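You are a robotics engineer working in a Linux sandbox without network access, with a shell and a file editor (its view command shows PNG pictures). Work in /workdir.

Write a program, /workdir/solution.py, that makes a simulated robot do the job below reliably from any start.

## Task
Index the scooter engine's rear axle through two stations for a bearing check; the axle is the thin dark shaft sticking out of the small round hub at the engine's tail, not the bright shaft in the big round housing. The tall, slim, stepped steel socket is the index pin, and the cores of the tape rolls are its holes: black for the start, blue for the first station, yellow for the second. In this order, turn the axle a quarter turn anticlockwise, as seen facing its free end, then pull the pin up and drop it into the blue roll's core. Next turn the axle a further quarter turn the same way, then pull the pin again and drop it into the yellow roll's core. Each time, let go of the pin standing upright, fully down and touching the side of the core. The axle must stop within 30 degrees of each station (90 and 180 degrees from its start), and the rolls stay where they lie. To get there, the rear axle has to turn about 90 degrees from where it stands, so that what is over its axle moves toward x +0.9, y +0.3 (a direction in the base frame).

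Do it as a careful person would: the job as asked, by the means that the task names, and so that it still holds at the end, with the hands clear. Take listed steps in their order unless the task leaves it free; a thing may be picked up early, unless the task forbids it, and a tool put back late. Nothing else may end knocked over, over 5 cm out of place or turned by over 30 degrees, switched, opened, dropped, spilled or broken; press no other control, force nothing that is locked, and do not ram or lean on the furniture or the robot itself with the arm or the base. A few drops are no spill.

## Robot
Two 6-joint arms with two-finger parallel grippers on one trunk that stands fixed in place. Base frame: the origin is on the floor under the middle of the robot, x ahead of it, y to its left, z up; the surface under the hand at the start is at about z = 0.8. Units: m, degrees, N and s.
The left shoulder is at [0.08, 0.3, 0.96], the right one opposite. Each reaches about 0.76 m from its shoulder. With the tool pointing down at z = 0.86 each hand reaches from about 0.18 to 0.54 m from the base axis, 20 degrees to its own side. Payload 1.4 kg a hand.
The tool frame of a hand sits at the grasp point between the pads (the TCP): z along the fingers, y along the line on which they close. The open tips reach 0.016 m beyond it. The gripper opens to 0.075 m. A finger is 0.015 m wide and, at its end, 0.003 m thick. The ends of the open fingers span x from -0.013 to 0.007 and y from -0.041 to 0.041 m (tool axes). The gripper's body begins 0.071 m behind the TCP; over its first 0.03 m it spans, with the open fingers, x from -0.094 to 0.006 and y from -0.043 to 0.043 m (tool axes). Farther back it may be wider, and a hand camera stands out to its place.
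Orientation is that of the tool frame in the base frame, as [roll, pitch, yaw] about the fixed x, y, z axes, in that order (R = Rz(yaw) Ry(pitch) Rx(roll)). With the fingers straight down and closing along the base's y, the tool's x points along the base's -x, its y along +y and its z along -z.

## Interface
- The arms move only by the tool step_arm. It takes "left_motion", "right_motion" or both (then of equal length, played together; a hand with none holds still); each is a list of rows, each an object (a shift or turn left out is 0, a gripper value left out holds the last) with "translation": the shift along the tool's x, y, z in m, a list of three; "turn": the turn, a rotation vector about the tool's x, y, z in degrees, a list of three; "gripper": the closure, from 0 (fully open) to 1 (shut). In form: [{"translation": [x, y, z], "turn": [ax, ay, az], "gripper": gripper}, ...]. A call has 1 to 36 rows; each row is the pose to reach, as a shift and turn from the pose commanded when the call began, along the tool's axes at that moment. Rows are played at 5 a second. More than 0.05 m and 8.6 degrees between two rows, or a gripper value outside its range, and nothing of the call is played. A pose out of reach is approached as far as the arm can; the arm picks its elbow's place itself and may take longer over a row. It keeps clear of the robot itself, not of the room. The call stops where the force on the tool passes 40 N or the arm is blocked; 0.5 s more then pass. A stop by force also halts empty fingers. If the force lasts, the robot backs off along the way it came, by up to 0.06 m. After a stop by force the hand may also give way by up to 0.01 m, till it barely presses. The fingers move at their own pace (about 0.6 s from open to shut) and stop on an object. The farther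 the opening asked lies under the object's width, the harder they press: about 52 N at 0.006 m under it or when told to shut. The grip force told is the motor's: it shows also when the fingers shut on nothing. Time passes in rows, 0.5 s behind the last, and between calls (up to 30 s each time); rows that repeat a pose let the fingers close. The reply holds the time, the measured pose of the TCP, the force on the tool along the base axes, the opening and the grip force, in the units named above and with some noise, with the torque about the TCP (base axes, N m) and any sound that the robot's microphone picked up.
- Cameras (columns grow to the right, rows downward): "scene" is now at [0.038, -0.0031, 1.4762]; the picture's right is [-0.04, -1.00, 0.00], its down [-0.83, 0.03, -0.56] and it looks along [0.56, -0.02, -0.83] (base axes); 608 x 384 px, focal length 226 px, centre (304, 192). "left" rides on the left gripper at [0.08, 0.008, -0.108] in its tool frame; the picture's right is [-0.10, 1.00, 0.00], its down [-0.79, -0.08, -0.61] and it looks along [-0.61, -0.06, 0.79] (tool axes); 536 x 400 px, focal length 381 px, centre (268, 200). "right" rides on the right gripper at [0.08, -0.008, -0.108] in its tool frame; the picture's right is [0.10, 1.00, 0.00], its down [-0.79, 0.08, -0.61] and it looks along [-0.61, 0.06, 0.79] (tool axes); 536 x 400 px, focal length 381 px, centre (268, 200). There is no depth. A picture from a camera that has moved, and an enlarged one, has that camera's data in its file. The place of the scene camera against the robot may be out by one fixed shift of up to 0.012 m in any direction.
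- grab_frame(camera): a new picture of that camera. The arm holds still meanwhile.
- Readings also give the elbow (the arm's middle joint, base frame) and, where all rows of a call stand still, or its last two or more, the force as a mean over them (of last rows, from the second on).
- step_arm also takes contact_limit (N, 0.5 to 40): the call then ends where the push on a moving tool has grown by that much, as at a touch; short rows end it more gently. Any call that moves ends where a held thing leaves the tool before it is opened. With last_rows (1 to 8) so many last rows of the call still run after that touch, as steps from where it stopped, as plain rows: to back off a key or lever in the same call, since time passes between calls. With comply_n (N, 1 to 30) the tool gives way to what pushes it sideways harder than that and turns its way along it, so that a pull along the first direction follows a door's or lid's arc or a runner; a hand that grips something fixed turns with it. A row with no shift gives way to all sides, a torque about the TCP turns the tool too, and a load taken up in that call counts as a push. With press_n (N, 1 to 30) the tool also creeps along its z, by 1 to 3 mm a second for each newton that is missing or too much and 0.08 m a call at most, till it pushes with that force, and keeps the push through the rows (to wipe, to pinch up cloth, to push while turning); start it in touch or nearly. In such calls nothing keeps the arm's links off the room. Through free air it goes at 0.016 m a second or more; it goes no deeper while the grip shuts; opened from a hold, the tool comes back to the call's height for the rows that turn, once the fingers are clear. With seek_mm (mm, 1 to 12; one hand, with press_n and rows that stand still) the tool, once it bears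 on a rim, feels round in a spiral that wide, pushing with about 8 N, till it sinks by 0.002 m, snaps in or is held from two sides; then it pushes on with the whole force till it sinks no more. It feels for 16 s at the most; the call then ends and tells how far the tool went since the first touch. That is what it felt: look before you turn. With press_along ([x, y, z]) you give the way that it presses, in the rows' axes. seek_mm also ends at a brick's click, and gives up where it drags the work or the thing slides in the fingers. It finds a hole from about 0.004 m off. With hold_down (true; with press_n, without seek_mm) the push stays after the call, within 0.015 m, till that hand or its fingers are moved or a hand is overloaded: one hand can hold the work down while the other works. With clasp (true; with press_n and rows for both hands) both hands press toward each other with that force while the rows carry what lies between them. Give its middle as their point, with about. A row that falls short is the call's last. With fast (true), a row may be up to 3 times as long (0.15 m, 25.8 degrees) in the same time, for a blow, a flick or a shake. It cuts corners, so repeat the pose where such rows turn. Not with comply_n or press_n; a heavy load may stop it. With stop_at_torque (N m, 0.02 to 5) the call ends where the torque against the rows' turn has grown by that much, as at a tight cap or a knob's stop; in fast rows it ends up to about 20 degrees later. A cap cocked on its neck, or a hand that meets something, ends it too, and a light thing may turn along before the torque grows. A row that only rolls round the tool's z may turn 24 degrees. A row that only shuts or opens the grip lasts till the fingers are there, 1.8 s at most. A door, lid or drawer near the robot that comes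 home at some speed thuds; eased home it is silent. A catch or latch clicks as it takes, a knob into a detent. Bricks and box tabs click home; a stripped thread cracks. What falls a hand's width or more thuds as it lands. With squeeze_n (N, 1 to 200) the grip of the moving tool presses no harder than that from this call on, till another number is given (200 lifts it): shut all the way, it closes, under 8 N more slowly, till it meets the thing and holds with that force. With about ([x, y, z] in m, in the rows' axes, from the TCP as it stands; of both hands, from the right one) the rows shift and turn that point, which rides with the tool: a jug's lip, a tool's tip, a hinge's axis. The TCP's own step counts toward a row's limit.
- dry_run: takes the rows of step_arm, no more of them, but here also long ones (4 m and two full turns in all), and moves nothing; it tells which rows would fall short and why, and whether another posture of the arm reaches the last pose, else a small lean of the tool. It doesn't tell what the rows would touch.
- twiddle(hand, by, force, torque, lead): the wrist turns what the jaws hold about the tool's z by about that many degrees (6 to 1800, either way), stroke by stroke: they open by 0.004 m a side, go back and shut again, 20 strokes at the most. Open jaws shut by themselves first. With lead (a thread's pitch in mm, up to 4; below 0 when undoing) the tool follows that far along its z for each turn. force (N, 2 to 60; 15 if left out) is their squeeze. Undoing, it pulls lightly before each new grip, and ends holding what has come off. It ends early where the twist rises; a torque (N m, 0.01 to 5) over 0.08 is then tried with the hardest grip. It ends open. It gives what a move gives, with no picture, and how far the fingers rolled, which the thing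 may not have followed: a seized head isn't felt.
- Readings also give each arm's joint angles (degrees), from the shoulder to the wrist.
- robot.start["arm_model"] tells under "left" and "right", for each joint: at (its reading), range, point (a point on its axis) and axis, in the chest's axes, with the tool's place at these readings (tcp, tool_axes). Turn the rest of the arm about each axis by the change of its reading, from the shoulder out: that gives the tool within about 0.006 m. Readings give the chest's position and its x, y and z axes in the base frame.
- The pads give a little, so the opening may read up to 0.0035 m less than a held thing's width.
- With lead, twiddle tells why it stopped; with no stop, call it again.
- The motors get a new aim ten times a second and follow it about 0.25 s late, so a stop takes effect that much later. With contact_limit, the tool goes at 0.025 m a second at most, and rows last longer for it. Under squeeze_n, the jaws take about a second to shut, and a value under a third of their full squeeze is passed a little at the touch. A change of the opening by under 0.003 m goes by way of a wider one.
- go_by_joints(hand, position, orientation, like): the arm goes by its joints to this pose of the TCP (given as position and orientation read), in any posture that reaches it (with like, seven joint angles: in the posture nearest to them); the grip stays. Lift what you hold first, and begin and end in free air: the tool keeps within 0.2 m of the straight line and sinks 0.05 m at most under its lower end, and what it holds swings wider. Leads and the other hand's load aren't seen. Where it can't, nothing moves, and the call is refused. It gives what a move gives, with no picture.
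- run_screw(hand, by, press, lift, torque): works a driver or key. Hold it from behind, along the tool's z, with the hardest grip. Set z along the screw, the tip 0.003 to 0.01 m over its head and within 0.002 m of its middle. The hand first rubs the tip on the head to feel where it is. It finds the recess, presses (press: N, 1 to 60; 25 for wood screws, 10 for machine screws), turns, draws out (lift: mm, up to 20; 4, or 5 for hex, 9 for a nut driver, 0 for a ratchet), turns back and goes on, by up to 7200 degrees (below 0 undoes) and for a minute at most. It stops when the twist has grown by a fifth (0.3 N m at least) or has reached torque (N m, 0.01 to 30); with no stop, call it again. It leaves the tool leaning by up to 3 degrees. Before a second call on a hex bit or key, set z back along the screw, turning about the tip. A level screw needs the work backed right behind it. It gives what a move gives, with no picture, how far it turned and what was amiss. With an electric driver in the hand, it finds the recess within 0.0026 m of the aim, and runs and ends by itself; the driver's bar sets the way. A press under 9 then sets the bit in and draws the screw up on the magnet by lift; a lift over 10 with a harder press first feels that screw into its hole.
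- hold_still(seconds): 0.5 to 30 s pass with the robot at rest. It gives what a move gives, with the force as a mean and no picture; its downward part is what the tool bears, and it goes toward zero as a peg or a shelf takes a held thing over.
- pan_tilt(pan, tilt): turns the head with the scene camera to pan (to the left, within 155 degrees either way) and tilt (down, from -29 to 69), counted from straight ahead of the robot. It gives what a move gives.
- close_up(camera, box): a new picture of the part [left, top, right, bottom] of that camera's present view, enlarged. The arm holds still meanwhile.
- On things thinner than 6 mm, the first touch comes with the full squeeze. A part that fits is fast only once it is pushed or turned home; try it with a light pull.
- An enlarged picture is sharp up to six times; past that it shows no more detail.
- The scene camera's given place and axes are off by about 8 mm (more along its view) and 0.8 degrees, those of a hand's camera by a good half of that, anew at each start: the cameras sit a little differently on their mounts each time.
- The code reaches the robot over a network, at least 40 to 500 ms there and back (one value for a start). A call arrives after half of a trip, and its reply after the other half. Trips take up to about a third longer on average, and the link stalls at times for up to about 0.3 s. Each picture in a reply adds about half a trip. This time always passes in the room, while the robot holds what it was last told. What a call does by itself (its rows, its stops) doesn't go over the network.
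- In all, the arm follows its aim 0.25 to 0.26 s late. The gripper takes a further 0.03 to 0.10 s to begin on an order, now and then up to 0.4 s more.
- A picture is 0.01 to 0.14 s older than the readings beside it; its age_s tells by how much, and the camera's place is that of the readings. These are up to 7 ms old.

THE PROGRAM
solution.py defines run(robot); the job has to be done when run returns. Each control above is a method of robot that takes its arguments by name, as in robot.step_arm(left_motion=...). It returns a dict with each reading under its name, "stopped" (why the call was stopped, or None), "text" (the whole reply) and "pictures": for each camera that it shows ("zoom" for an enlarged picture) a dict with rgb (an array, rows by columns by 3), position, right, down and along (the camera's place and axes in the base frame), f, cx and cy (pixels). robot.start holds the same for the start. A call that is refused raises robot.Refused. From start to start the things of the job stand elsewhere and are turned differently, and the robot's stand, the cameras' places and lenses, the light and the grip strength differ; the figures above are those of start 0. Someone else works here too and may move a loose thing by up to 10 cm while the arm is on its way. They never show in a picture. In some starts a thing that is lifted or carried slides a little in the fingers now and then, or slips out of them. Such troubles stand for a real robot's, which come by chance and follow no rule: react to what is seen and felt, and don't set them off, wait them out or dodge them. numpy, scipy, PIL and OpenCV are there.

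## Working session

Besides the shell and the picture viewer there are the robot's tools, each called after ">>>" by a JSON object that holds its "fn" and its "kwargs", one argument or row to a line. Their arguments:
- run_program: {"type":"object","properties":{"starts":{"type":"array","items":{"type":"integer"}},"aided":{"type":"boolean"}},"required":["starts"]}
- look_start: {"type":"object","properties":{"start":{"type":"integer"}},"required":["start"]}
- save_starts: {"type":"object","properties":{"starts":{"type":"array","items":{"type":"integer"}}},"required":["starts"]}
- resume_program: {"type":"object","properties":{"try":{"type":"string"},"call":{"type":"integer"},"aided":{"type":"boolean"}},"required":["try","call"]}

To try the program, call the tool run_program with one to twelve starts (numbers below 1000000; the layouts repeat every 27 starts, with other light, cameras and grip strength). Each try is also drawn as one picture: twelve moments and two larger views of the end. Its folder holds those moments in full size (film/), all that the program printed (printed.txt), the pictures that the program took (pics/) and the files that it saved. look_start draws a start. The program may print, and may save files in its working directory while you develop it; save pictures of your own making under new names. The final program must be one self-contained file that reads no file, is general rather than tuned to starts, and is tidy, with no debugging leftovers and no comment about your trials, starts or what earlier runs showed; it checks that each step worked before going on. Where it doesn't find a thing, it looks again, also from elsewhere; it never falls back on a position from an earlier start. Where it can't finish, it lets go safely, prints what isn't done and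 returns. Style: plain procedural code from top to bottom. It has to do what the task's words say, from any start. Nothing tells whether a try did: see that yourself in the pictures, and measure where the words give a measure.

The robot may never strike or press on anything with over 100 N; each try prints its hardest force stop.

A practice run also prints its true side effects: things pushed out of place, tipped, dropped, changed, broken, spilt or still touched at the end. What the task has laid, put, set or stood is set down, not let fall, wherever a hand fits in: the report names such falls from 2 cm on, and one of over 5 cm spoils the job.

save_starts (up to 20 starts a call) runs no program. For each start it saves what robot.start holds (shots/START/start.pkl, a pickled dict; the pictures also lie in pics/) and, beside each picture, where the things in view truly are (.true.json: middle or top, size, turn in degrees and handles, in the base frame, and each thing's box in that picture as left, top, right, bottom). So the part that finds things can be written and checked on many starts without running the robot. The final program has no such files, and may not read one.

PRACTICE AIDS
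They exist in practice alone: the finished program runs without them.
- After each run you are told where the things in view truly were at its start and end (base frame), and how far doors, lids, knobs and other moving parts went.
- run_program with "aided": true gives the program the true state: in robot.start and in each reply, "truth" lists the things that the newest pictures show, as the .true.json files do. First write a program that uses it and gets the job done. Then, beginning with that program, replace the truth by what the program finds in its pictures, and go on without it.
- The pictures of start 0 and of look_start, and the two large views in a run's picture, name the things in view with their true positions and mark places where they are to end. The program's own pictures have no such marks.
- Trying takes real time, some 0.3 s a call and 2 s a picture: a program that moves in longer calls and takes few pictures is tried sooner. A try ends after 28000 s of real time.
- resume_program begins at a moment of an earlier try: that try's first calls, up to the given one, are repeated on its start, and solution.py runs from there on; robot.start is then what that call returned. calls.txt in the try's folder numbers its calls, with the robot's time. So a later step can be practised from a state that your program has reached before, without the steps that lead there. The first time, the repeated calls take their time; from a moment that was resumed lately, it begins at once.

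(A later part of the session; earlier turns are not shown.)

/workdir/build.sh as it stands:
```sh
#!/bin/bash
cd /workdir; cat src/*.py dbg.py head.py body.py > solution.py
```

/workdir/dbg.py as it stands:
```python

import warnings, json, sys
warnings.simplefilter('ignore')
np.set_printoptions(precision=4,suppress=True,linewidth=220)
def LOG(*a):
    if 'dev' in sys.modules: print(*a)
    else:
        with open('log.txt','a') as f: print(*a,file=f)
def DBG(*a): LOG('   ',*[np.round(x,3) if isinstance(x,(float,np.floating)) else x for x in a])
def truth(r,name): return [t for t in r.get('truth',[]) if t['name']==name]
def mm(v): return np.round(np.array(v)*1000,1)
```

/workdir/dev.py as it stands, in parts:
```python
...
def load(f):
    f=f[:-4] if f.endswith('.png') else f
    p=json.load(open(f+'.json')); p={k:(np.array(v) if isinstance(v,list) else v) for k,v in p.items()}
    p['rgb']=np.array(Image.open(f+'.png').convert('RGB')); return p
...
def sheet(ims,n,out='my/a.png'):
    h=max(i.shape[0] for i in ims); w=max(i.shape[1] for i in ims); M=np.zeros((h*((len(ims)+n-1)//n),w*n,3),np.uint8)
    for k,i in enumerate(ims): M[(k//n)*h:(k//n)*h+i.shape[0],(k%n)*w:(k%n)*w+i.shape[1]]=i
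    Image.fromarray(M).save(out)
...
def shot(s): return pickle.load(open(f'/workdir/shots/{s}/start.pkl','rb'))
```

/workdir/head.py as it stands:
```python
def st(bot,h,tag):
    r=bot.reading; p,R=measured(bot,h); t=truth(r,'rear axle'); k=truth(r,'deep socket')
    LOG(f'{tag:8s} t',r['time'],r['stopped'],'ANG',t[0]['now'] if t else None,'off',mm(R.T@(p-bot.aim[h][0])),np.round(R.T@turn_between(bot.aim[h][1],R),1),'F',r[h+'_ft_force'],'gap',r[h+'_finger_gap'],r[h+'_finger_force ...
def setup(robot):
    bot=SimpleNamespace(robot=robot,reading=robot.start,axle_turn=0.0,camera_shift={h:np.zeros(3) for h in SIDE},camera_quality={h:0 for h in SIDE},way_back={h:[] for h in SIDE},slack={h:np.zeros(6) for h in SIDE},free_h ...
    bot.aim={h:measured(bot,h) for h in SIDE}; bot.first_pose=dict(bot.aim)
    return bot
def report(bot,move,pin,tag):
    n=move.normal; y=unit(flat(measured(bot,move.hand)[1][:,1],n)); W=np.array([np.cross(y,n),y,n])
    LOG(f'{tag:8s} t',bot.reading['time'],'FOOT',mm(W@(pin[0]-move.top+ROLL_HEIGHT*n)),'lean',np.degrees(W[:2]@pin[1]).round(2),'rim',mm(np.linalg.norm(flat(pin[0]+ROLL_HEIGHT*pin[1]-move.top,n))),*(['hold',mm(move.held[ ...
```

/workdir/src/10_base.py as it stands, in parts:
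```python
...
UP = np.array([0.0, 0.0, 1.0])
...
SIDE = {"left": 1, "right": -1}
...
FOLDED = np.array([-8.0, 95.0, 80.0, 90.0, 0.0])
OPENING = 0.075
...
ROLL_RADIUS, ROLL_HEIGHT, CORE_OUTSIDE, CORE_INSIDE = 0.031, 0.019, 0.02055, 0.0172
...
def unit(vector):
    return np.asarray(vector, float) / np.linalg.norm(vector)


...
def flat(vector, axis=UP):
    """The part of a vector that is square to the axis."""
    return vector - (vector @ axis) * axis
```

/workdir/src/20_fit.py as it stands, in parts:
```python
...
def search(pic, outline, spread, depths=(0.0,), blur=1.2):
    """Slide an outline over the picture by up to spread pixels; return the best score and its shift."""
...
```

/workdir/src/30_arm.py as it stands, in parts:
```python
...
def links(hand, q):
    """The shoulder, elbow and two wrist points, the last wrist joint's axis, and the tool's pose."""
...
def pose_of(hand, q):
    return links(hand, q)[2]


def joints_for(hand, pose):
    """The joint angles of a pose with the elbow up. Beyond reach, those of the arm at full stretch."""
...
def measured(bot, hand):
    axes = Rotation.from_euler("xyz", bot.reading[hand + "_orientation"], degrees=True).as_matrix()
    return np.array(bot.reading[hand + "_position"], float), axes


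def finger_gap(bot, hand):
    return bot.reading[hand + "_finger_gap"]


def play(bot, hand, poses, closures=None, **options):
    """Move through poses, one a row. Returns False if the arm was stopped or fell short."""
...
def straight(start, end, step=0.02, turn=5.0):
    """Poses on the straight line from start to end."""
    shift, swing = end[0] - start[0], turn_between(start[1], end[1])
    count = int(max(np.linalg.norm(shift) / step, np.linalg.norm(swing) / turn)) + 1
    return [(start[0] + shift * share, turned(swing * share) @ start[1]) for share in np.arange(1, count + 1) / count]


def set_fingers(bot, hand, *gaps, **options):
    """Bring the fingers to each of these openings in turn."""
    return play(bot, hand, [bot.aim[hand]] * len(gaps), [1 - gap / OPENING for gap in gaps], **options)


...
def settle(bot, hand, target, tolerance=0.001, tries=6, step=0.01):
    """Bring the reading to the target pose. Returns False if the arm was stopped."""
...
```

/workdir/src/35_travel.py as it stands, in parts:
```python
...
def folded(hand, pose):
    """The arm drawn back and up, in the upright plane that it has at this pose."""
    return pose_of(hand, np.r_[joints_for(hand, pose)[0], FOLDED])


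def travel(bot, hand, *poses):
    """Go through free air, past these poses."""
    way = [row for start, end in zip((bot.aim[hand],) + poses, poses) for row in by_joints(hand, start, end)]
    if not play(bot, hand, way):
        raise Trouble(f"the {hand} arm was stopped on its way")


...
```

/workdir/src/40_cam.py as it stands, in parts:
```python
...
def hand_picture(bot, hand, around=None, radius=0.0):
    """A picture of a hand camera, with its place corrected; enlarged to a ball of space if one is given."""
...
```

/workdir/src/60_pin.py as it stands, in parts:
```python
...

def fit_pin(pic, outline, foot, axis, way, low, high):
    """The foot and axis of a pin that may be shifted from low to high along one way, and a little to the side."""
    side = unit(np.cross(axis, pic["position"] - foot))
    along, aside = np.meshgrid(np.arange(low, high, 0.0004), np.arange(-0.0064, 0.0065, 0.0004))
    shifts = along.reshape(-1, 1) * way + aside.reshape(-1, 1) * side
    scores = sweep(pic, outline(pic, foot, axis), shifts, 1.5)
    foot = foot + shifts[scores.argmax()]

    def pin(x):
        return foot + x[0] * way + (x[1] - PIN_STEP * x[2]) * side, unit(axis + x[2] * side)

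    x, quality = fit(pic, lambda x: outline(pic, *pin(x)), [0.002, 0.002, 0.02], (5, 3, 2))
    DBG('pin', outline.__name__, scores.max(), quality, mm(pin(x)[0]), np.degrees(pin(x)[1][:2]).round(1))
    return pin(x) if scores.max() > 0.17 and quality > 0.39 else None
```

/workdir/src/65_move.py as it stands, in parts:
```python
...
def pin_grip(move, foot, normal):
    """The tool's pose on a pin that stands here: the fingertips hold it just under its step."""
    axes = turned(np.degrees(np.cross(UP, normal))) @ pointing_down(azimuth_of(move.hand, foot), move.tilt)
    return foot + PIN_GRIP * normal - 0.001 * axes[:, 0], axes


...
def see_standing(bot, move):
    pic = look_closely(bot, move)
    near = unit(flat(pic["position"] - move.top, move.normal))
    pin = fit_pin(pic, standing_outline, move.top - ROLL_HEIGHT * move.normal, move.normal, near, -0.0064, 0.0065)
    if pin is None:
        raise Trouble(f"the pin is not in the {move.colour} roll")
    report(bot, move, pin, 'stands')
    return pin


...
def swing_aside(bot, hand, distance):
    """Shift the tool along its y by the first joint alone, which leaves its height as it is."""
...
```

View /workdir/runs/017_start5/film.png

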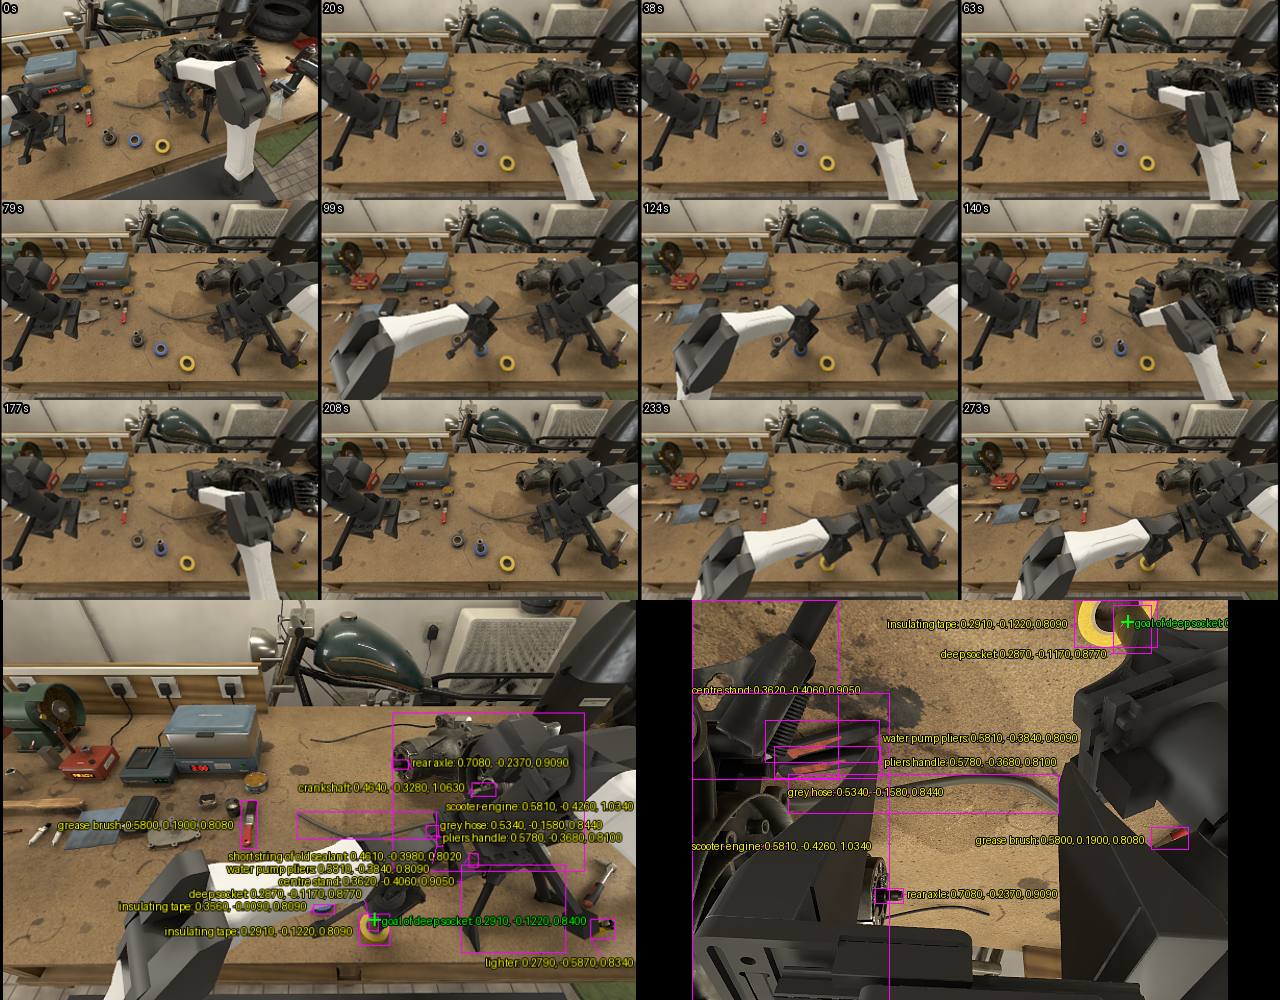

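```bash
cd /workdir && cat > t22.py <<'E'
from dev import *
for s in Ss:
    if s>26: continue
    r=shot(s); out=[]
    for h in SIDE:
        pose=(np.array(r[h+'_position']),Rotation.from_euler('xyz',r[h+'_orientation'],degrees=True).as_matrix())
        q=joints_for(h,pose); out+= [h[0],pose[0].round(2),round(q[0]),folded(h,pose)[0].round(2)]
    print(s,*out)
pts,_,p=links('right',np.r_[0,FOLDED]); print(np.round(pts,3),p[0].round(3),p[1].round(2))
E
python t22.py; ls shots/5 shots/5/pics; python -c "
import json,glob
for t in json.load(open(glob.glob('/workdir/shots/5/pics/*scene.true.json')[0]))[:60]:
    if 'engine' in t['name'] or 'stand' in t['name']: print(t)
"
```

```text
0 l [0.4  0.3  0.89] 0 [0.3  0.3  1.05] r [ 0.4  -0.3   0.89] 0 [ 0.3  -0.3   1.05]
1 l [0.31 0.3  1.03] 0 [0.3  0.3  1.05] r [ 0.24 -0.46  1.03] -36 [ 0.25 -0.44  1.05]
2 l [0.4  0.3  0.89] 0 [0.3  0.3  1.05] r [ 0.39 -0.22  0.89] 12 [ 0.29 -0.25  1.05]
3 l [0.4  0.3  0.89] 0 [0.3  0.3  1.05] r [ 0.4  -0.3   0.89] 0 [ 0.3  -0.3   1.05]
4 l [0.4  0.3  0.89] 0 [0.3  0.3  1.05] r [ 0.4  -0.3   0.88] 0 [ 0.3  -0.3   1.05]
5 l [0.4  0.3  0.89] 0 [0.3  0.3  1.05] r [ 0.39 -0.22  0.88] 12 [ 0.29 -0.25  1.05]
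6 l [0.4  0.3  0.89] 0 [0.3  0.3  1.05] r [ 0.39 -0.22  0.89] 12 [ 0.29 -0.25  1.05]
7 l [0.31 0.3  1.03] 0 [0.3  0.3  1.05] r [ 0.24 -0.46  1.03] -36 [ 0.25 -0.44  1.05]
8 l [0.4  0.3  0.89] 0 [0.3  0.3  1.05] r [ 0.39 -0.22  0.89] 12 [ 0.29 -0.25  1.05]
9 l [0.4  0.3  0.89] 0 [0.3  0.3  1.05] r [ 0.39 -0.22  0.88] 12 [ 0.29 -0.25  1.05]
10 l [0.4  0.3  0.89] 0 [0.3  0.3  1.05] r [ 0.39 -0.22  0.88] 12 [ 0.29 -0.25  1.05]
11 l [0.31 0.3  1.03] 0 [0.3  0.3  1.05] r [ 0.24 -0.46  1.03] -36 [ 0.25 -0.44  1.05]
13 l [0.31 0.3  1.03] 0 [0.3  0.3  1.05] r [ 0.24 -0.46  1.03] -36 [ 0.25 -0.44  1.05]
14 l [0.31 0.3  1.03] 0 [0.3  0.3  1.05] r [ 0.24 -0.46  1.03] -36 [ 0.25 -0.44  1.05]
15 l [0.4  0.3  0.89] 0 [0.3  0.3  1.05] r [ 0.39 -0.22  0.89] 12 [ 0.29 -0.25  1.05]
16 l [0.31 0.3  1.03] 0 [0.3  0.3  1.05] r [ 0.24 -0.46  1.03] -36 [ 0.25 -0.44  1.05]
17 l [0.4  0.3  0.89] 0 [0.3  0.3  1.05] r [ 0.39 -0.22  0.89] 12 [ 0.29 -0.25  1.05]
18 l [0.4  0.3  0.89] 0 [0.3  0.3  1.05] r [ 0.39 -0.22  0.89] 12 [ 0.29 -0.25  1.05]
20 l [0.31 0.3  1.03] 0 [0.3  0.3  1.05] r [ 0.24 -0.46  1.03] -36 [ 0.25 -0.44  1.05]
21 l [0.31 0.3  1.03] 0 [0.3  0.3  1.05] r [ 0.24 -0.46  1.03] -36 [ 0.25 -0.44  1.05]
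22 l [0.4  0.3  0.89] 0 [0.3  0.3  1.05] r [ 0.39 -0.22  0.89] 12 [ 0.29 -0.25  1.05]
23 l [0.4  0.3  0.89] 0 [0.3  0.3  1.05] r [ 0.39 -0.22  0.89] 12 [ 0.29 -0.25  1.05]
24 l [0.31 0.3  1.03] 0 [0.3  0.3  1.05] r [ 0.24 -0.46  1.03] -36 [ 0.25 -0.44  1.05]
25 l [0.4  0.3  0.89] 0 [0.3  0.3  1.05] r [ 0.39 -0.22  0.89] 12 [ 0.29 -0.25  1.05]
[[ 0.08  -0.3    0.96 ]
 [ 0.043 -0.3    1.222]
 [ 0.285 -0.3    1.294]
 [ 0.301 -0.3    1.222]] [ 0.296 -0.3    1.05 ] [[-0.97  0.    0.22]
 [ 0.    1.    0.  ]
 [-0.22  0.   -0.97]]
shots/5:
pics
start.pkl

shots/5/pics:
000_left.json
000_left.png
000_left.true.json
000_right.json
000_right.png
000_right.true.json
000_scene.json
000_scene.png
000_scene.true.jsonTraceback (most recent call last):
  File "<string>", line 3, in <module>
    for t in json.load(open(glob.glob('/workdir/shots/5/pics/*scene.true.json')[0]))[:60]:
             ~~~~~~~~~~~~~~~~~~~~~~~~~~~~~~~~~~~~~~~~~~~~~~~~~~~~~~~~~~~~~~~~~~~~~~~^^^^^
KeyError: slice(None, 60, None)
```

```bash
cd /workdir && tail -n 42 runs/017_start1/log.txt | cut -c1-150 | awk 'NR<=10 || NR>40'; echo; tail -n 14 runs/017_start3/log.txt | grep -v nudge | cut -c1-200; echo; tail -n 16 runs/017_start11/log.txt | cut -c1-220; ls runs/017_start3/pics | tail -n 12;  ls runs/017_start11/pics | tail -n 8
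```

```text
    roll yellow 0.607 0.684 [355.7   6.8 821.2] [-1.  3.] tape [ 0.18  0.15 -0.58] yellow
    pin pin_outline 0.3 0.452 [358.1   4.  814.5] [-1.6  3.5]
held     t 266.0 FOOT [ 3.3 -0.1 12. ] lean [-0.75 -0.05] rim 3.1 hold [18.9  1.2 48.3] [-19.7  -0.3]
        nudge [-0.13  0.81  0.64 -0.71  0.35 -0.24] lead [-0.19  0.47 -0.12 -0.18  0.2  -0.05] left [ 0.06 -0.11  0.13 -0.27  0.1   0.13] [ 0.2 -0.6  
    roll yellow 0.595 0.676 [355.6   7.2 821.1] [-1.   3.1] tape [ 0.25  0.21 -0.53] yellow
    pin pin_outline 0.218 0.363 [357.2   8.4 805.5] [-1.1  2.5]
held     t 268.0 FOOT [-0.4  2.6  3.8] lean [ 0.32 -0.47] rim 2.5 hold [18.9  1.2 48.3] [-19.7  -0.3]
    aside 2.7
    aside 0.4
    aside 0.1
stands   t 289.6 FOOT [1.9 5.3 0. ] lean [-0.   -0.01] rim 5.7
end      t 297.9 None ANG 175.7 off [0.1 0.1 1.9] [-0.1  0.1  0.3] F [-3.2, -1.0, -3.6] gap 0.075 0.1 [0.361, 0.018, 0.84] 0 [[0.342, 0.129], [0.357, 

stands   t 228.2 FOOT [ 0.   5.2 -0. ] lean [-0.02 -0.2 ] rim 5.2
    roll blue 0.586 0.676 [ 348.1 -113.5  829.9] [-0.3  4.2] tape [-0.78 -0.35  0.37] blue
    pin standing_outline 0.281 0.595 [ 352.5 -111.8  810.7] [-0.5  4. ]
stands   t 229.7 FOOT [ 0.   5.3 -0. ] lean [-0.03 -0.25] rim 5.2
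closed   t 233.2 None ANG 176.2 off [6.6 0.6 4.9] [-0.1  1.  -0.1] F [0.1, 0.3, 0.0] gap 0.0232 51.6 [0.358, -0.094, 0.84] 1 [[0.355, -0.097], [0.347, -0.198], [0.448, 0.052]]
    roll blue 0.422 0.493 [ 347.6 -110.4  829.8] [-0.5  3.7] tape [-0.62 -0.3   0.3 ] blue
    pin lifted_outline 0.299 0.512 [ 348.8 -112.7  852.5] [-2.3  3. ]
held     t 235.8 FOOT [ 3.9 -0.9 41.5] lean [-0.49 -1.86] rim 4.0 hold [35.7  1.4 42.5] [-33.4  -1.9]
carried  t 238.6 None ANG 176.2 off [ 4.8  2.4 -1. ] [-0.3  0.8 -0.3] F [-6.6, 11.5, -3.9] gap 0.0232 51.2 [0.344, -0.19, 0.895] 2 [[0.354, -0.09], [0.347, -0.198], [0.448, 0.052]]
    roll yellow 0.404 0.338 [ 340.2 -223.2  828.2] [0.8 1.1] tape [ 0.29  0.24 -0.53] yellow
TROUBLE the hand did not find the yellow roll

    spot yellow [ 0.375 -0.01   0.819] 0.712 0.165
    move left 20 60.666 66.807
hover    t 180.7 None ANG 171.0 off [-1.7 -1.7 -6.2] [ 0.3 -0.4  0. ] F [-2.4, -0.6, 2.5] gap 0.0745 0.0 [0.365, 0.103, 0.84] 0 [[0.363, 0.099], [0.36, -0.008], [0.4, 0.25]]
    roll blue 0.66 0.772 [362.8 101.6 814.8] [ 1.6 -0.4] tape [-0.71 -0.33  0.3 ] blue
        nudge [ 0.32  6.53  3.62 -9.75  0.26 -0.11] lead [-0.15  0.79  0.59 -0.98  0.26 -0.45] left [ 0.19 -0.34  0.09  0.05  0.22  0.34] [-0.6 -0.5  1.4]
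    roll blue 0.656 0.75 [363.7 100.5 815.4] [ 1.6 -0.2] tape [-0.73 -0.31  0.32] blue
    pin standing_outline 0.453 0.662 [365.5 105.  796.3] [ 1.7 -0. ]
stands   t 182.5 FOOT [-0.5  5.   0. ] lean [0.   0.24] rim 5.1
        nudge [-0.94 10.44 -5.26 -3.92 -0.57  0.15] lead [-0.29  0.45 -0.   -0.93  0.14  0.23] left [ 0.05  0.22 -0.7   0.64 -0.31  0.05] [ 0.4 -1.8  1.4]
        nudge [ 0.05  0.22 -0.7   0.64 -0.31  0.05] lead [-0.24  0.67 -0.7   0.39 -0.17  0.28] left [-0.13 -0.04  0.24 -0.23 -0.3  -0.22] [-0.3  0.3 -0.7]
    roll blue 0.628 0.735 [363.8  99.1 816.8] [ 1.9 -0. ] tape [-0.88 -0.44  0.23] blue
    pin standing_outline 0.422 0.486 [365.5 103.8 797.7] [ 1.8 -0.1]
stands   t 185.1 FOOT [-0.5  5.2  0. ] lean [-0.01 -0.13] rim 5.2
closed   t 188.1 None ANG 171.0 off [-0.1 -1.1 -1.9] [ 0.1 -0.2  0.2] F [0.1, -0.5, 0.5] gap 0.0232 52.8 [0.365, 0.103, 0.84] 0 [[0.363, 0.099], [0.36, -0.008], [0.4, 0.25]]
        nudge [ 0.91 -3.1  -5.73  8.82  0.34  0.02] lead [ 0.13 -0.48 -0.18 -0.05  0.38  0.06] left [ 0.27 -0.03 -0.27  0.29 -0.04  0.09] [-0.8 -1.8  1.3]
TROUBLE the pin has slipped out of the fingers
201_zoom.json
201_zoom.png
205_zoom.json
205_zoom.png
207_left.json
207_left.png
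208_scene.json
208_scene.png
209_left.json
209_left.png
210_right.json
210_right.png
195_zoom.json
195_zoom.png
199_scene.json
199_scene.png
200_left.json
200_left.png
201_right.json
201_right.png
```

```bash
cd /workdir && cat mont.py | head -20; tail -n 8 runs/017_start11/calls.txt | cut -c1-260; python mont.py my/a.png 2 runs/017_start11/pics/195_zoom.png runs/017_start11/pics/200_left.png runs/017_start3/pics/207_left.png runs/017_start3/pics/205_zoom.png; tail -n 42 runs/017_start0/log.txt | cut -c1-100 | awk 'NR<=14'
```

```text
import sys
from PIL import Image,ImageDraw
out=sys.argv[1]; n=int(sys.argv[2]); fs=sys.argv[3:]
ims=[Image.open(f).convert('RGB') for f in fs]
w=max(i.width for i in ims); h=max(i.height for i in ims)
M=Image.new('RGB',(w*n,h*((len(ims)+n-1)//n)))
for k,(i,f) in enumerate(zip(ims,fs)):
    ImageDraw.Draw(i).text((4,4),f[-34:],fill=(255,0,0)); M.paste(i,((k%n)*w,(k//n)*h))
M.save(out)
168 184.3 s step_arm
169 185.1 s step_arm
170 185.1 s close_up
171 188.1 s step_arm
172 189.7 s step_arm
173 189.7 s grab_frame
174 189.8 s grab_frame
175 189.9 s grab_frame
    stroke 29.349 6.433 0.285 0.322 174.116
    spot blue [ 0.35  -0.03   0.819] 0.666 0.481
    spot blue [0.46  0.055 0.819] 0.813 0.687
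    spot blue [0.6   0.305 0.819] 0.126 0.788
    spot blue [0.86  0.28  0.819] 0.19 1.508
    spot blue [0.585 0.38  0.819] 0.132 0.716
    spot blue [0.74  0.17  0.819] 0.195 1.221
    spot blue [0.715 0.285 0.819] 0.208 1.169
    spot blue [0.855 0.195 0.819] 0.187 0.654
    spot blue [ 0.35  -0.035  0.819] 0.668 0.49
    spot blue [0.46  0.055 0.819] 0.817 0.716
    spot blue [0.6   0.31  0.819] 0.121 0.701
    spot blue [0.585 0.38  0.819] 0.117 1.195
    spot blue [0.865 0.285 0.819] 0.163 1.555
```

View /workdir/my/a.png

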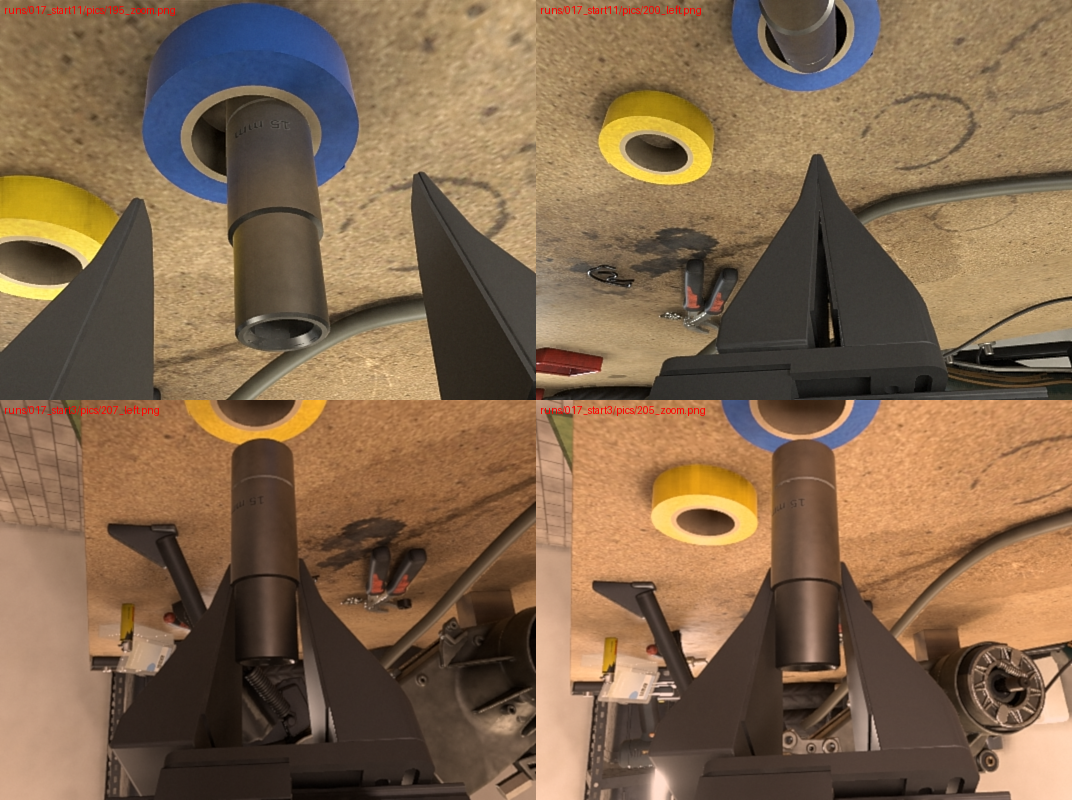

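```bash
cd /workdir && python - <<'E'
import re
for s in (0,1,2,3,5,6,7,8,9,10,11,14):
    L=open(f'runs/017_start{s}/log.txt').read().split('\n'); out=[]; 
    for l in L:
        if l.startswith('closed') and float(re.search(r'gap (\S+)',l)[1])>0.02: out.append([])
        m=re.search(r'hold \[(.*?)\]',l)
        if m and out: v=[float(x) for x in m[1].split()]; out[-1].append(round((v[0]**2+v[2]**2)**.5))
    print(s,[o[:14] for o in out], 'rim',[re.search(r'rim (\S+)',l)[1] for i,l in enumerate(L) if l.startswith('stands') and 'pushed' in ''.join(L[i-3:i])])
    q=[float(l.split()[3]) for l in L if l.startswith('    pin') and 'standing' not in l]; q2=[float(l.split()[3]) for l in L if l.startswith('    pin standing')]
    print('     held q',min(q),sum(x<0.39 for x in q),len(q),'standing q',min(q2), 'strokes',[(round(float(l.split()[1])),round(float(l.split()[2]))) for l in L if l.startswith('    stroke')])
E
ls runs/017_start0/pics | tail -n 52 | head -8
```

```text
0 [[51, 51, 51, 51, 51, 52, 51, 51, 51, 51, 51]] rim ['5.4']
     held q 0.411 0 11 standing q 0.48 strokes [(31, 1), (31, 2), (33, 8), (34, 5), (23, 1), (23, 5), (29, 6)]
1 [[53, 54, 54, 53, 54, 54, 54, 54, 54, 54], [52, 52, 52, 52, 52, 52, 52, 52, 52, 52]] rim ['5.4', '5.7']
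     held q 0.169 10 20 standing q 0.48 strokes [(28, 1), (30, 0), (30, 1), (29, 0), (31, -1), (31, 0)]
2 [[53, 53, 53, 52, 53, 53, 52, 52, 52, 52, 52], [53, 53, 53, 54, 54, 54, 53, 54, 53, 54, 53, 53, 53, 53]] rim ['5.4', '5.2']
     held q 0.306 4 30 standing q 0.48 strokes [(29, -2), (28, -1), (28, 3), (30, 0), (30, -2), (30, 3)]
3 [[54, 54, 54, 54, 54, 54, 55, 54, 55], [56]] rim ['5.4']
     held q 0.427 0 10 standing q 0.446 strokes [(29, 0), (30, -1), (30, 0), (29, 1), (31, -2), (28, 3)]
5 [[52, 52, 52, 52, 52, 52, 52, 52], [50, 49, 49, 50, 50, 50, 50, 49, 49, 49, 49, 49, 49, 49]] rim ['5.3']
     held q 0.363 2 29 standing q 0.52 strokes [(29, -1), (29, -1), (29, -1), (29, 0), (29, 2), (32, -1)]
6 [[52, 52, 52, 53, 52, 52, 52, 53, 53], [52, 51, 51, 51, 51, 51, 51, 51, 51, 51, 51, 51, 51, 51]] rim ['5.2']
     held q 0.282 4 30 standing q 0.541 strokes [(29, 3), (30, 1), (16, 0), (16, 0), (29, -2), (29, 1), (32, -3)]
7 [[51, 51, 52, 51, 51, 51, 52, 52, 52, 51], [54, 54, 53, 54, 54, 53, 54, 54, 54, 53]] rim ['5.2', '5.2']
     held q 0.331 3 20 standing q 0.5 strokes [(29, 0), (28, 0), (31, 1), (30, 1), (31, -1), (15, 4), (23, -1)]
8 [[56, 56, 56, 57, 57, 57, 57, 57, 57, 57], [55, 55, 55, 55, 55, 55, 55, 54, 54, 54, 55]] rim ['5.8', '5.3']
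     held q 0.21 5 21 standing q 0.52 strokes [(27, 4), (31, -2), (31, -3), (28, 1), (29, -1), (31, -2)]
9 [[54, 54, 54, 55, 54, 54, 54, 54, 54, 54, 54], [51, 51, 51, 51, 51, 51, 52, 52, 52, 51, 51, 51]] rim ['5.2', '6.0']
     held q 0.315 4 23 standing q 0.5 strokes [(30, 2), (31, -3), (28, 4), (32, 5), (34, -1), (33, -1)]
10 [[53, 54, 53, 54, 54, 54, 54, 53, 54, 54, 54, 53, 53, 53], [54, 54, 54, 54, 54, 54, 54, 54, 54, 54, 54, 54, 54, 54]] rim ['5.2']
     held q 0.266 6 39 standing q 0.453 strokes [(29, 3), (31, 6), (18, -1), (19, 5), (31, -1), (31, 1), (33, -1)]
11 [[52, 56, 56, 56, 56, 56, 56, 56, 56, 56], []] rim ['5.2']
     held q 0.306 3 10 standing q 0.486 strokes [(29, -1), (29, 0), (30, 2), (29, -1), (30, -1), (30, 3)]
14 [[53, 53, 53, 53, 53, 53, 53, 53, 53, 53], [53, 54, 54, 54, 54, 53, 53, 54, 54, 54]] rim ['5.5', '5.0']
     held q 0.323 6 20 standing q 0.507 strokes [(28, 0), (29, 0), (31, 1), (28, -3), (29, 13), (20, 0), (23, -1)]
239_zoom.json
239_zoom.png
240_zoom.json
240_zoom.png
241_zoom.json
241_zoom.png
242_zoom.json
242_zoom.png
```

```bash
cd /workdir && python - <<'E'
from dev import *
ims=[]
for s in (0,1,2,3,5,6,7,8,9,10,11,14):
    zs=[f for f in sorted(glob.glob(f'runs/017_start{s}/pics/*_zoom.png')) if load(f)['position'][2]<1.15 and load(f)['f']>2000 and load(f)['along'][2]<-0.3]
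    n=[int(os.path.basename(f)[:3]) for f in zs]
    last=[f for k,f in enumerate(zs) if k+1==len(zs) or n[k+1]-n[k]>20]
    for f in last:
        p=load(f); im=cv2.resize((255*(p['rgb']/255.)**0.6).astype(np.uint8),None,fx=0.45,fy=0.45,interpolation=cv2.INTER_AREA)
        cv2.putText(im,f'{s} {os.path.basename(f)[:3]}',(3,14),0,0.5,(255,0,0),1); ims.append(im)
sheet(ims,5); print(len(ims))
E
```

```text
17
```

View /workdir/my/a.png

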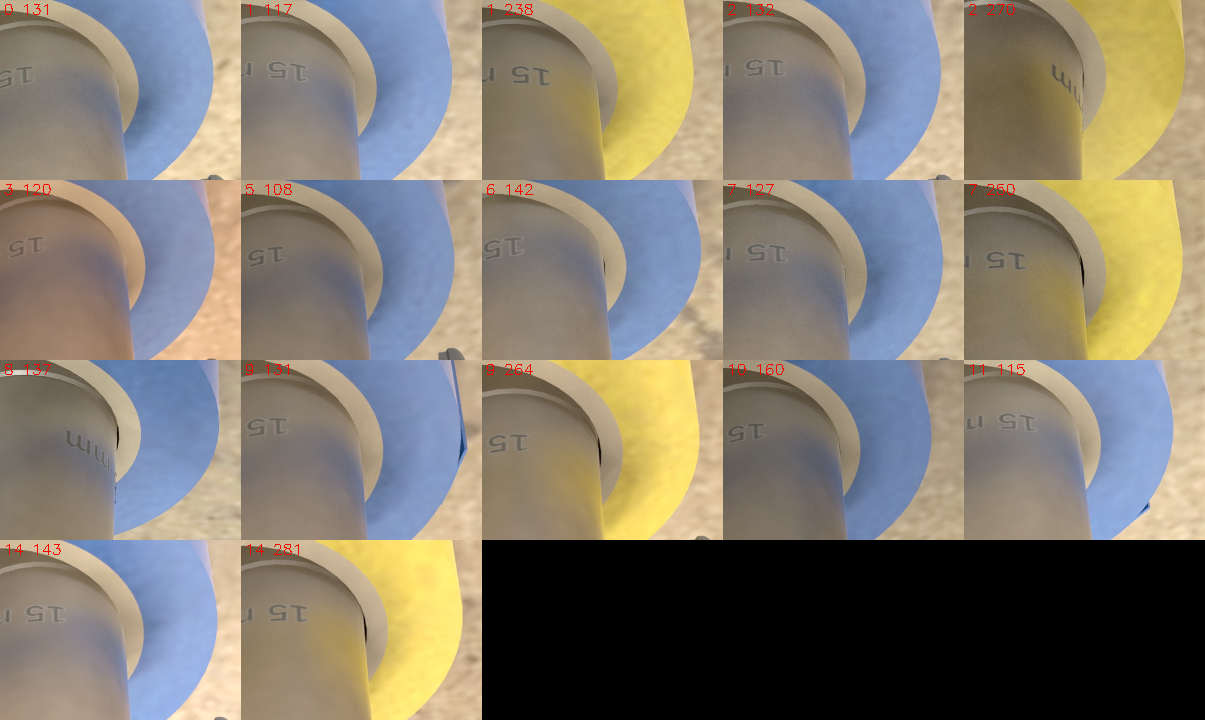

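```bash
cd /workdir && grep -E "^(open|pushed|down)" runs/017_start14/log.txt | tail -n 4 | cut -c1-60; tail -n 22 runs/017_start14/calls.txt | tr '\n' ';'; grep -B12 "^end" runs/017_start14/log.txt | grep -E "roll|stands|aside|to_pin"
```

```text
open     t 204.8 None ANG 188.1 off [-0.3 -1.1  0.5] [ 0.2 -
down     t 244.3 None ANG 188.1 off [ 0.7 -2.2 -2. ] [0.4 0.
open     t 248.8 None ANG 188.1 off [-0.1 -0.3 -0.3] [0.  0.
pushed   t 252.5 None ANG 188.1 off [-0.3 -1.  -0.2] [ 0.  -
230 237.7 s close_up;231 239.0 s step_arm;232 239.0 s close_up;233 240.2 s step_arm;234 240.2 s close_up;235 241.3 s step_arm;236 241.3 s close_up;237 243.1 s step_arm;238 243.2 s close_up;239 244.3 s step_arm;240 244.4 s close_up;241 245.6 s step_arm;242 248.8 s step_arm;243 248.9 s close_up;244 249.2 s close_up;245 251.4 s step_arm;246 252.5 s step_arm;247 252.6 s close_up;248 253.0 s close_up;249 254.2 s step_arm;250 255.6 s step_arm;251 259.1 s step_arm;    roll yellow 0.557 0.596 [389.4 -64.9 822.9] [-0.9  2.8] tape [ 0.25  0.23 -0.4 ] yellow
stands   t 248.8 FOOT [1.7 4.7 0. ] lean [0.01 0.09] rim 5.0
    to_pin 3.5 gap 0.1
    aside 4.2
    aside -0.2
    roll yellow 0.554 0.618 [389.8 -65.1 822.6] [0.4 2.8] tape [ 0.33  0.34 -0.35] yellow
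stands   t 252.5 FOOT [ 1.7  5.1 -0. ] lean [-0.16 -1.08] rim 5.0
```

```bash
cd /workdir && cat > body.py <<'E'
def run(robot):
    bot=setup(robot); hand='left'
    pic=robot.grab_frame(camera=hand)['pictures'][hand]
    robot.start.setdefault('pictures',{})[hand]=pic
    bot.camera_shift[hand]=np.array(SHIFT)/1000
    move=SimpleNamespace(hand=hand,tilt=20,colour='yellow',top=np.array([.3894,-.0649,.8229]),normal=unit([-.015,.05,1]))
    def look(tag):
        see_standing(bot,move); hand_picture(bot,hand,move.top+CORE_INSIDE*measured(bot,hand)[1][:,1],0.01); st(bot,hand,tag)
    look('a'); look('a')
    swing_aside(bot,hand,0.0035); look('b')
    for k in range(3):
        swing_aside(bot,hand,0.0012); look('push')
    set_fingers(bot,hand,0.036,0.036,0.04,0.04); look('back'); look('back')
    set_fingers(bot,hand,0.05,OPENING)
    p,R=bot.aim[hand]; play(bot,hand,straight(bot.aim[hand],(p+0.08*UP-0.03*unit(flat(R[:,2])),R)))
    travel(bot,hand,folded(hand,bot.aim[hand]))
    for q in ([-25,113,80,90,0],[-35,122,80,90,0],[-45,130,80,90,0],[-45,115,80,90,0]):
        for h in SIDE:
            try: travel(bot,h,pose_of(h,np.r_[joints_for(h,bot.aim[h])[0],q])); LOG('tuck',h,q,measured(bot,h)[0],bot.reading[h+'_joint angles'])
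            except Trouble as t: LOG('T',h,q,t)
        robot.grab_frame(camera='scene')
E
grep calib runs/017_start14/log.txt
```

```text
    calib left None [ 2.3 -1.9 -4. ] 0.947
```

```bash
cd /workdir && sed -i 's/np.array(SHIFT)/np.array([2.3,-1.9,-4.])/' body.py && ./build.sh
```

```text
(no output)
```

>>> {"fn": "resume_program", "kwargs": {
  "try": "017_start14",
  "call": 242,
  "aided": true
}}

```text
start 14: the program ran to its end; ended at 278 s after 42 calls; force stops 0; side effects: none; picture: runs/018_start14/film.png
truly, at the start (base frame, m): rear axle middle [0.708, -0.137, 0.909], turned to 0.0 degrees (shut 0.0, open 360.0); deep socket middle [0.4, 0.2, 0.84], turned -90.0 degrees; insulating tape middle [0.343, 0.106, 0.809], turned -162.0 degrees; insulating tape middle [0.39, -0.057, 0.809], turned -94.0 degrees; lighter flint wheel middle [0.276, -0.487, 0.865], turned to -0.0 degrees (shut 0.0, open 360.0); lighter gas key middle [0.271, -0.489, 0.859], slid to -0.0 (shut 0.0, open 0.003); lighter middle [0.279, -0.487, 0.834], turned -165.0 degrees; engine spark plug middle [0.354, -0.346, 1.173], turned to 0.0 degrees (shut 0.0, open 360.0); centre stand middle [0.362, -0.306, 0.905], turned to -0.0 degrees (shut 85.0, open 0.0); crankcase bolt middle [0.406, -0.283, 1.082], turned -161.0 degrees; insulating tape middle [0.4, 0.2, 0.809], turned -90.0 degrees; clear box lid middle [0.331, -0.653, 0.854], turned to 69.0 degrees (shut 0.0, open 170.0); ratchet middle [0.388, -0.572, 0.811], turned 129.0 degrees; crankcase bolt middle [0.452, -0.257, 1.145], turned -161.0 degrees; clear plastic box middle [0.313, -0.67, 0.811], turned 132.0 degrees; crankshaft middle [0.464, -0.228, 1.063], turned to 0.0 degrees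 (shut 0.0, open 360.0)
truly, at the end (base frame, m): rear axle middle [0.708, -0.137, 0.909], turned to 188.1 degrees (shut 0.0, open 360.0); deep socket middle [0.395, -0.053, 0.84], turned -123.0 degrees; insulating tape middle [0.342, 0.109, 0.809], turned -160.0 degrees; insulating tape middle [0.392, -0.056, 0.809], turned -94.0 degrees; engine spark plug middle [0.354, -0.346, 1.173], turned to 0.0 degrees (shut 0.0, open 360.0); lighter flint wheel middle [0.276, -0.487, 0.865], turned to -0.0 degrees (shut 0.0, open 360.0); lighter gas key middle [0.271, -0.489, 0.859], slid to -0.0 (shut 0.0, open 0.003); centre stand middle [0.362, -0.306, 0.905], turned to -0.0 degrees (shut 85.0, open 0.0); lighter middle [0.279, -0.487, 0.834], turned -165.0 degrees; crankshaft middle [0.464, -0.228, 1.063], turned to 0.0 degrees (shut 0.0, open 360.0); insulating tape middle [0.396, 0.201, 0.809], turned -89.0 degrees; crankcase bolt middle [0.485, -0.282, 1.182], turned -161.0 degrees; clear box lid middle [0.331, -0.653, 0.854], turned to 69.0 degrees (shut 0.0, open 170.0); ratchet middle [0.388, -0.572, 0.811], turned 129.0 degrees; long string of old sealant middle [0.454, -0.303, 0.802]; short string of old sealant middle [0.461, -0.298, 0.802]
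truly, parts that move: rear axle turns from 0 (shut) to 360 (open) degrees: 0 at the start, 0 to 188.1 on the way, 188.1 at the end; lighter flint wheel turns from 0 (shut) to 360 (open) degrees: -0 at the start, -0 to -0 on the way, -0 at the end; lighter gas key slides from 0 (shut) to 3 (open) mm: -0 at the start, -0 to -0 on the way, -0 at the end; engine spark plug turns from 0 (shut) to 360 (open) degrees: 0 at the start, 0 to 0 on the way, 0 at the end; centre stand turns from 85 (shut) to 0 (open) degrees: -0 at the start, -0 to -0 on the way, -0 at the end; clear box lid turns from 0 (shut) to 170 (open) degrees: 69 at the start, 69 to 69 on the way, 69 at the end; crankshaft turns from 0 (shut) to 360 (open) degrees: 0 at the start, 0 to 0 on the way, 0 at the end; pliers handle turns from -3 (shut) to 28 (open) degrees: -0 at the start, -0 to -0 on the way, -0 at the end
```

```bash
cd /workdir && d=$(ls -d runs/018*); grep -v -E "^    (roll|pin)" $d/log.txt | sed -E 's/ off \[.*\] F / F /' | cut -c1-200; ls $d/pics | tr '\n' ' '
```

```text
stands   t 248.8 FOOT [1.7 4.8 0. ] lean [-0.03 -0.25] rim 5.0
a        t 248.8 None ANG 188.1 F [-1.3, 0.7, -0.1] gap 0.0322 0.0 [0.394, -0.054, 0.84] 0 [[0.342, 0.109], [0.39, -0.057], [0.396, 0.201]]
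stands   t 248.8 FOOT [ 1.7  4.9 -0. ] lean [-0.04 -0.34] rim 5.0
a        t 248.8 None ANG 188.1 F [-1.3, 0.7, -0.1] gap 0.0322 0.0 [0.394, -0.054, 0.84] 0 [[0.342, 0.109], [0.39, -0.057], [0.396, 0.201]]
    aside 3.5
    aside -0.0
stands   t 252.1 FOOT [ 1.9  5.2 -0. ] lean [-0.17 -1.24] rim 5.1
b        t 252.1 None ANG 188.1 F [-4.3, 3.2, -0.4] gap 0.0322 0.2 [0.394, -0.054, 0.84] 0 [[0.342, 0.109], [0.39, -0.057], [0.396, 0.201]]
    aside 1.2
    aside 0.3
stands   t 253.6 FOOT [1.9 5.2 0. ] lean [-0.16 -1.04] rim 5.2
push     t 253.6 None ANG 188.1 F [-0.1, -1.1, 1.1] gap 0.0322 0.0 [0.394, -0.054, 0.84] 0 [[0.342, 0.109], [0.39, -0.057], [0.396, 0.201]]
    aside 1.2
    aside 0.7
    aside 0.6
    aside -0.9
stands   t 256.8 FOOT [ 2.   5.3 -0. ] lean [0.03 0.19] rim 5.7
push     t 256.8 None ANG 188.1 F [-0.9, 0.4, 0.2] gap 0.0322 0.6 [0.395, -0.053, 0.84] 1 [[0.342, 0.109], [0.391, -0.056], [0.396, 0.201]]
    aside 1.2
    aside 0.7
    aside 0.6
    aside 0.6
stands   t 260.8 FOOT [1.6 5.2 0. ] lean [0.06 0.37] rim 5.6
push     t 260.8 None ANG 188.1 F [-7.7, 5.8, -1.7] gap 0.0322 0.2 [0.396, -0.052, 0.84] 2 [[0.342, 0.109], [0.392, -0.056], [0.396, 0.201]]
stands   t 263.0 FOOT [ 1.9  5.1 -0. ] lean [-0.17 -1.01] rim 5.1
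back     t 263.0 None ANG 188.1 F [0.6, -1.1, -0.3] gap 0.0401 0.0 [0.395, -0.053, 0.84] 0 [[0.342, 0.109], [0.392, -0.056], [0.396, 0.201]]
stands   t 263.0 FOOT [1.9 5.2 0. ] lean [-0.18 -1.07] rim 5.2
back     t 263.0 None ANG 188.1 F [0.6, -1.1, -0.3] gap 0.0401 0.0 [0.395, -0.053, 0.84] 0 [[0.342, 0.109], [0.392, -0.056], [0.396, 0.201]]
tuck left [-25, 113, 80, 90, 0] [0.171  0.1826 1.0249] [46.2, -24.6, 0.0, 112.5, 79.6, 89.9, 0.7]
tuck right [-25, 113, 80, 90, 0] [ 0.1874 -0.3941  1.0264] [-36.4, -24.7, 0.0, 112.2, 80.6, 89.8, -0.7]
tuck left [-35, 122, 80, 90, 0] [0.1453 0.2111 1.0065] [45.9, -34.6, 0.0, 121.5, 80.0, 90.0, 0.7]
tuck right [-35, 122, 80, 90, 0] [ 0.1581 -0.3716  1.0089] [-36.2, -35.0, 0.0, 121.1, 80.6, 89.9, -0.2]
tuck left [-45, 130, 80, 90, 0] [0.1263 0.2318 0.9862] [46.0, -44.4, 0.0, 129.4, 79.8, 90.3, 0.8]
tuck right [-45, 130, 80, 90, 0] [ 0.1354 -0.3549  0.9862] [-36.1, -44.2, 0.0, 129.3, 80.2, 89.9, -0.3]
tuck left [-45, 115, 80, 90, 0] [0.1468 0.2117 1.0516] [45.7, -45.4, 0.0, 116.2, 79.7, 90.2, 0.3]
tuck right [-45, 115, 80, 90, 0] [ 0.1604 -0.3723  1.0547] [-35.9, -45.0, 0.0, 115.4, 80.2, 89.9, -0.1]
276_left.json 276_left.png 277_zoom.json 277_zoom.png 278_zoom.json 278_zoom.png 279_zoom.json 279_zoom.png 280_zoom.json 280_zoom.png 283_zoom.json 283_zoom.png 284_zoom.json 284_zoom.png 286_zoom.json 286_zoom.png 287_zoom.json 287_zoom.png 291_zoom.json 291_zoom.png 292_zoom.json 292_zoom.png 297_zoom.json 297_zoom.png 298_zoom.json 298_zoom.png 300_zoom.json 300_zoom.png 301_zoom.json 301_zoom.png 302_zoom.json 302_zoom.png 303_zoom.json 303_zoom.png 310_scene.json 310_scene.png 313_scene.json 313_scene.png 316_scene.json 316_scene.png 319_scene.json 319_scene.png 
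```

```bash
cd /workdir && python - <<'E'
s=open('src/60_pin.py').read()
s=s.replace('''def fit_pin(pic, outline, foot, axis, way, low, high):''','''def fit_pin(pic, outline, foot, axis, way, low, high, lean=0.02):''').replace("[0.002, 0.002, 0.02], (5, 3, 2))","[0.002, 0.002, lean], (5, 3, 2))")
open('src/60_pin.py','w').write(s)
s=open('src/65_move.py').read()
s=s.replace("near, -0.0064, 0.0065)","near, -0.0064, 0.0065, 0)")
open('src/65_move.py','w').write(s)
E
cat > body.py <<'E'
def run(robot):
    bot=setup(robot); hand='left'
    pic=robot.grab_frame(camera=hand)['pictures'][hand]
    robot.start.setdefault('pictures',{})[hand]=pic
    bot.camera_shift[hand]=np.array([2.3,-1.9,-4.])/1000
    move=SimpleNamespace(hand=hand,tilt=20,colour='yellow',top=np.array([.3894,-.0649,.8229]),normal=unit([-.015,.05,1]))
    def look(tag):
        pin=see_standing(bot,move); y=measured(bot,hand)[1][:,1]; hand_picture(bot,hand,move.top+CORE_INSIDE*y,0.01); st(bot,hand,tag)
        LOG('   roll y',mm(move.top@y),'pin y',mm((pin[0]+ROLL_HEIGHT*pin[1])@y),'finger to roll',mm((measured(bot,hand)[0]-move.top)@y+finger_gap(bot,hand)/2-ROLL_RADIUS)); return pin
    look('a')
    set_fingers(bot,hand,0.05,OPENING)
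    axes=pin_grip(move,move.top,move.normal)[1]
    settle(bot,hand,(move.top-0.009*move.normal-0.0157*axes[:,2]-0.003*axes[:,1],axes),0.002,3)
    look('low'); look('low')
    clear=(measured(bot,hand)[0]-move.top)@measured(bot,hand)[1][:,1]+finger_gap(bot,hand)/2-ROLL_RADIUS
    gap=OPENING-2*clear
    for more in (-0.0005,0.001,0.0025):
        set_fingers(bot,hand,*np.linspace(OPENING-0.003,gap-2*more,16),gap-2*more); look('push %.1f'%(more*1000))
        set_fingers(bot,hand,OPENING,OPENING); look('back')
    p,R=bot.aim[hand]; play(bot,hand,straight(bot.aim[hand],(p+0.028*UP,R))); look('up')
E
./build.sh
```

```text
(no output)
```

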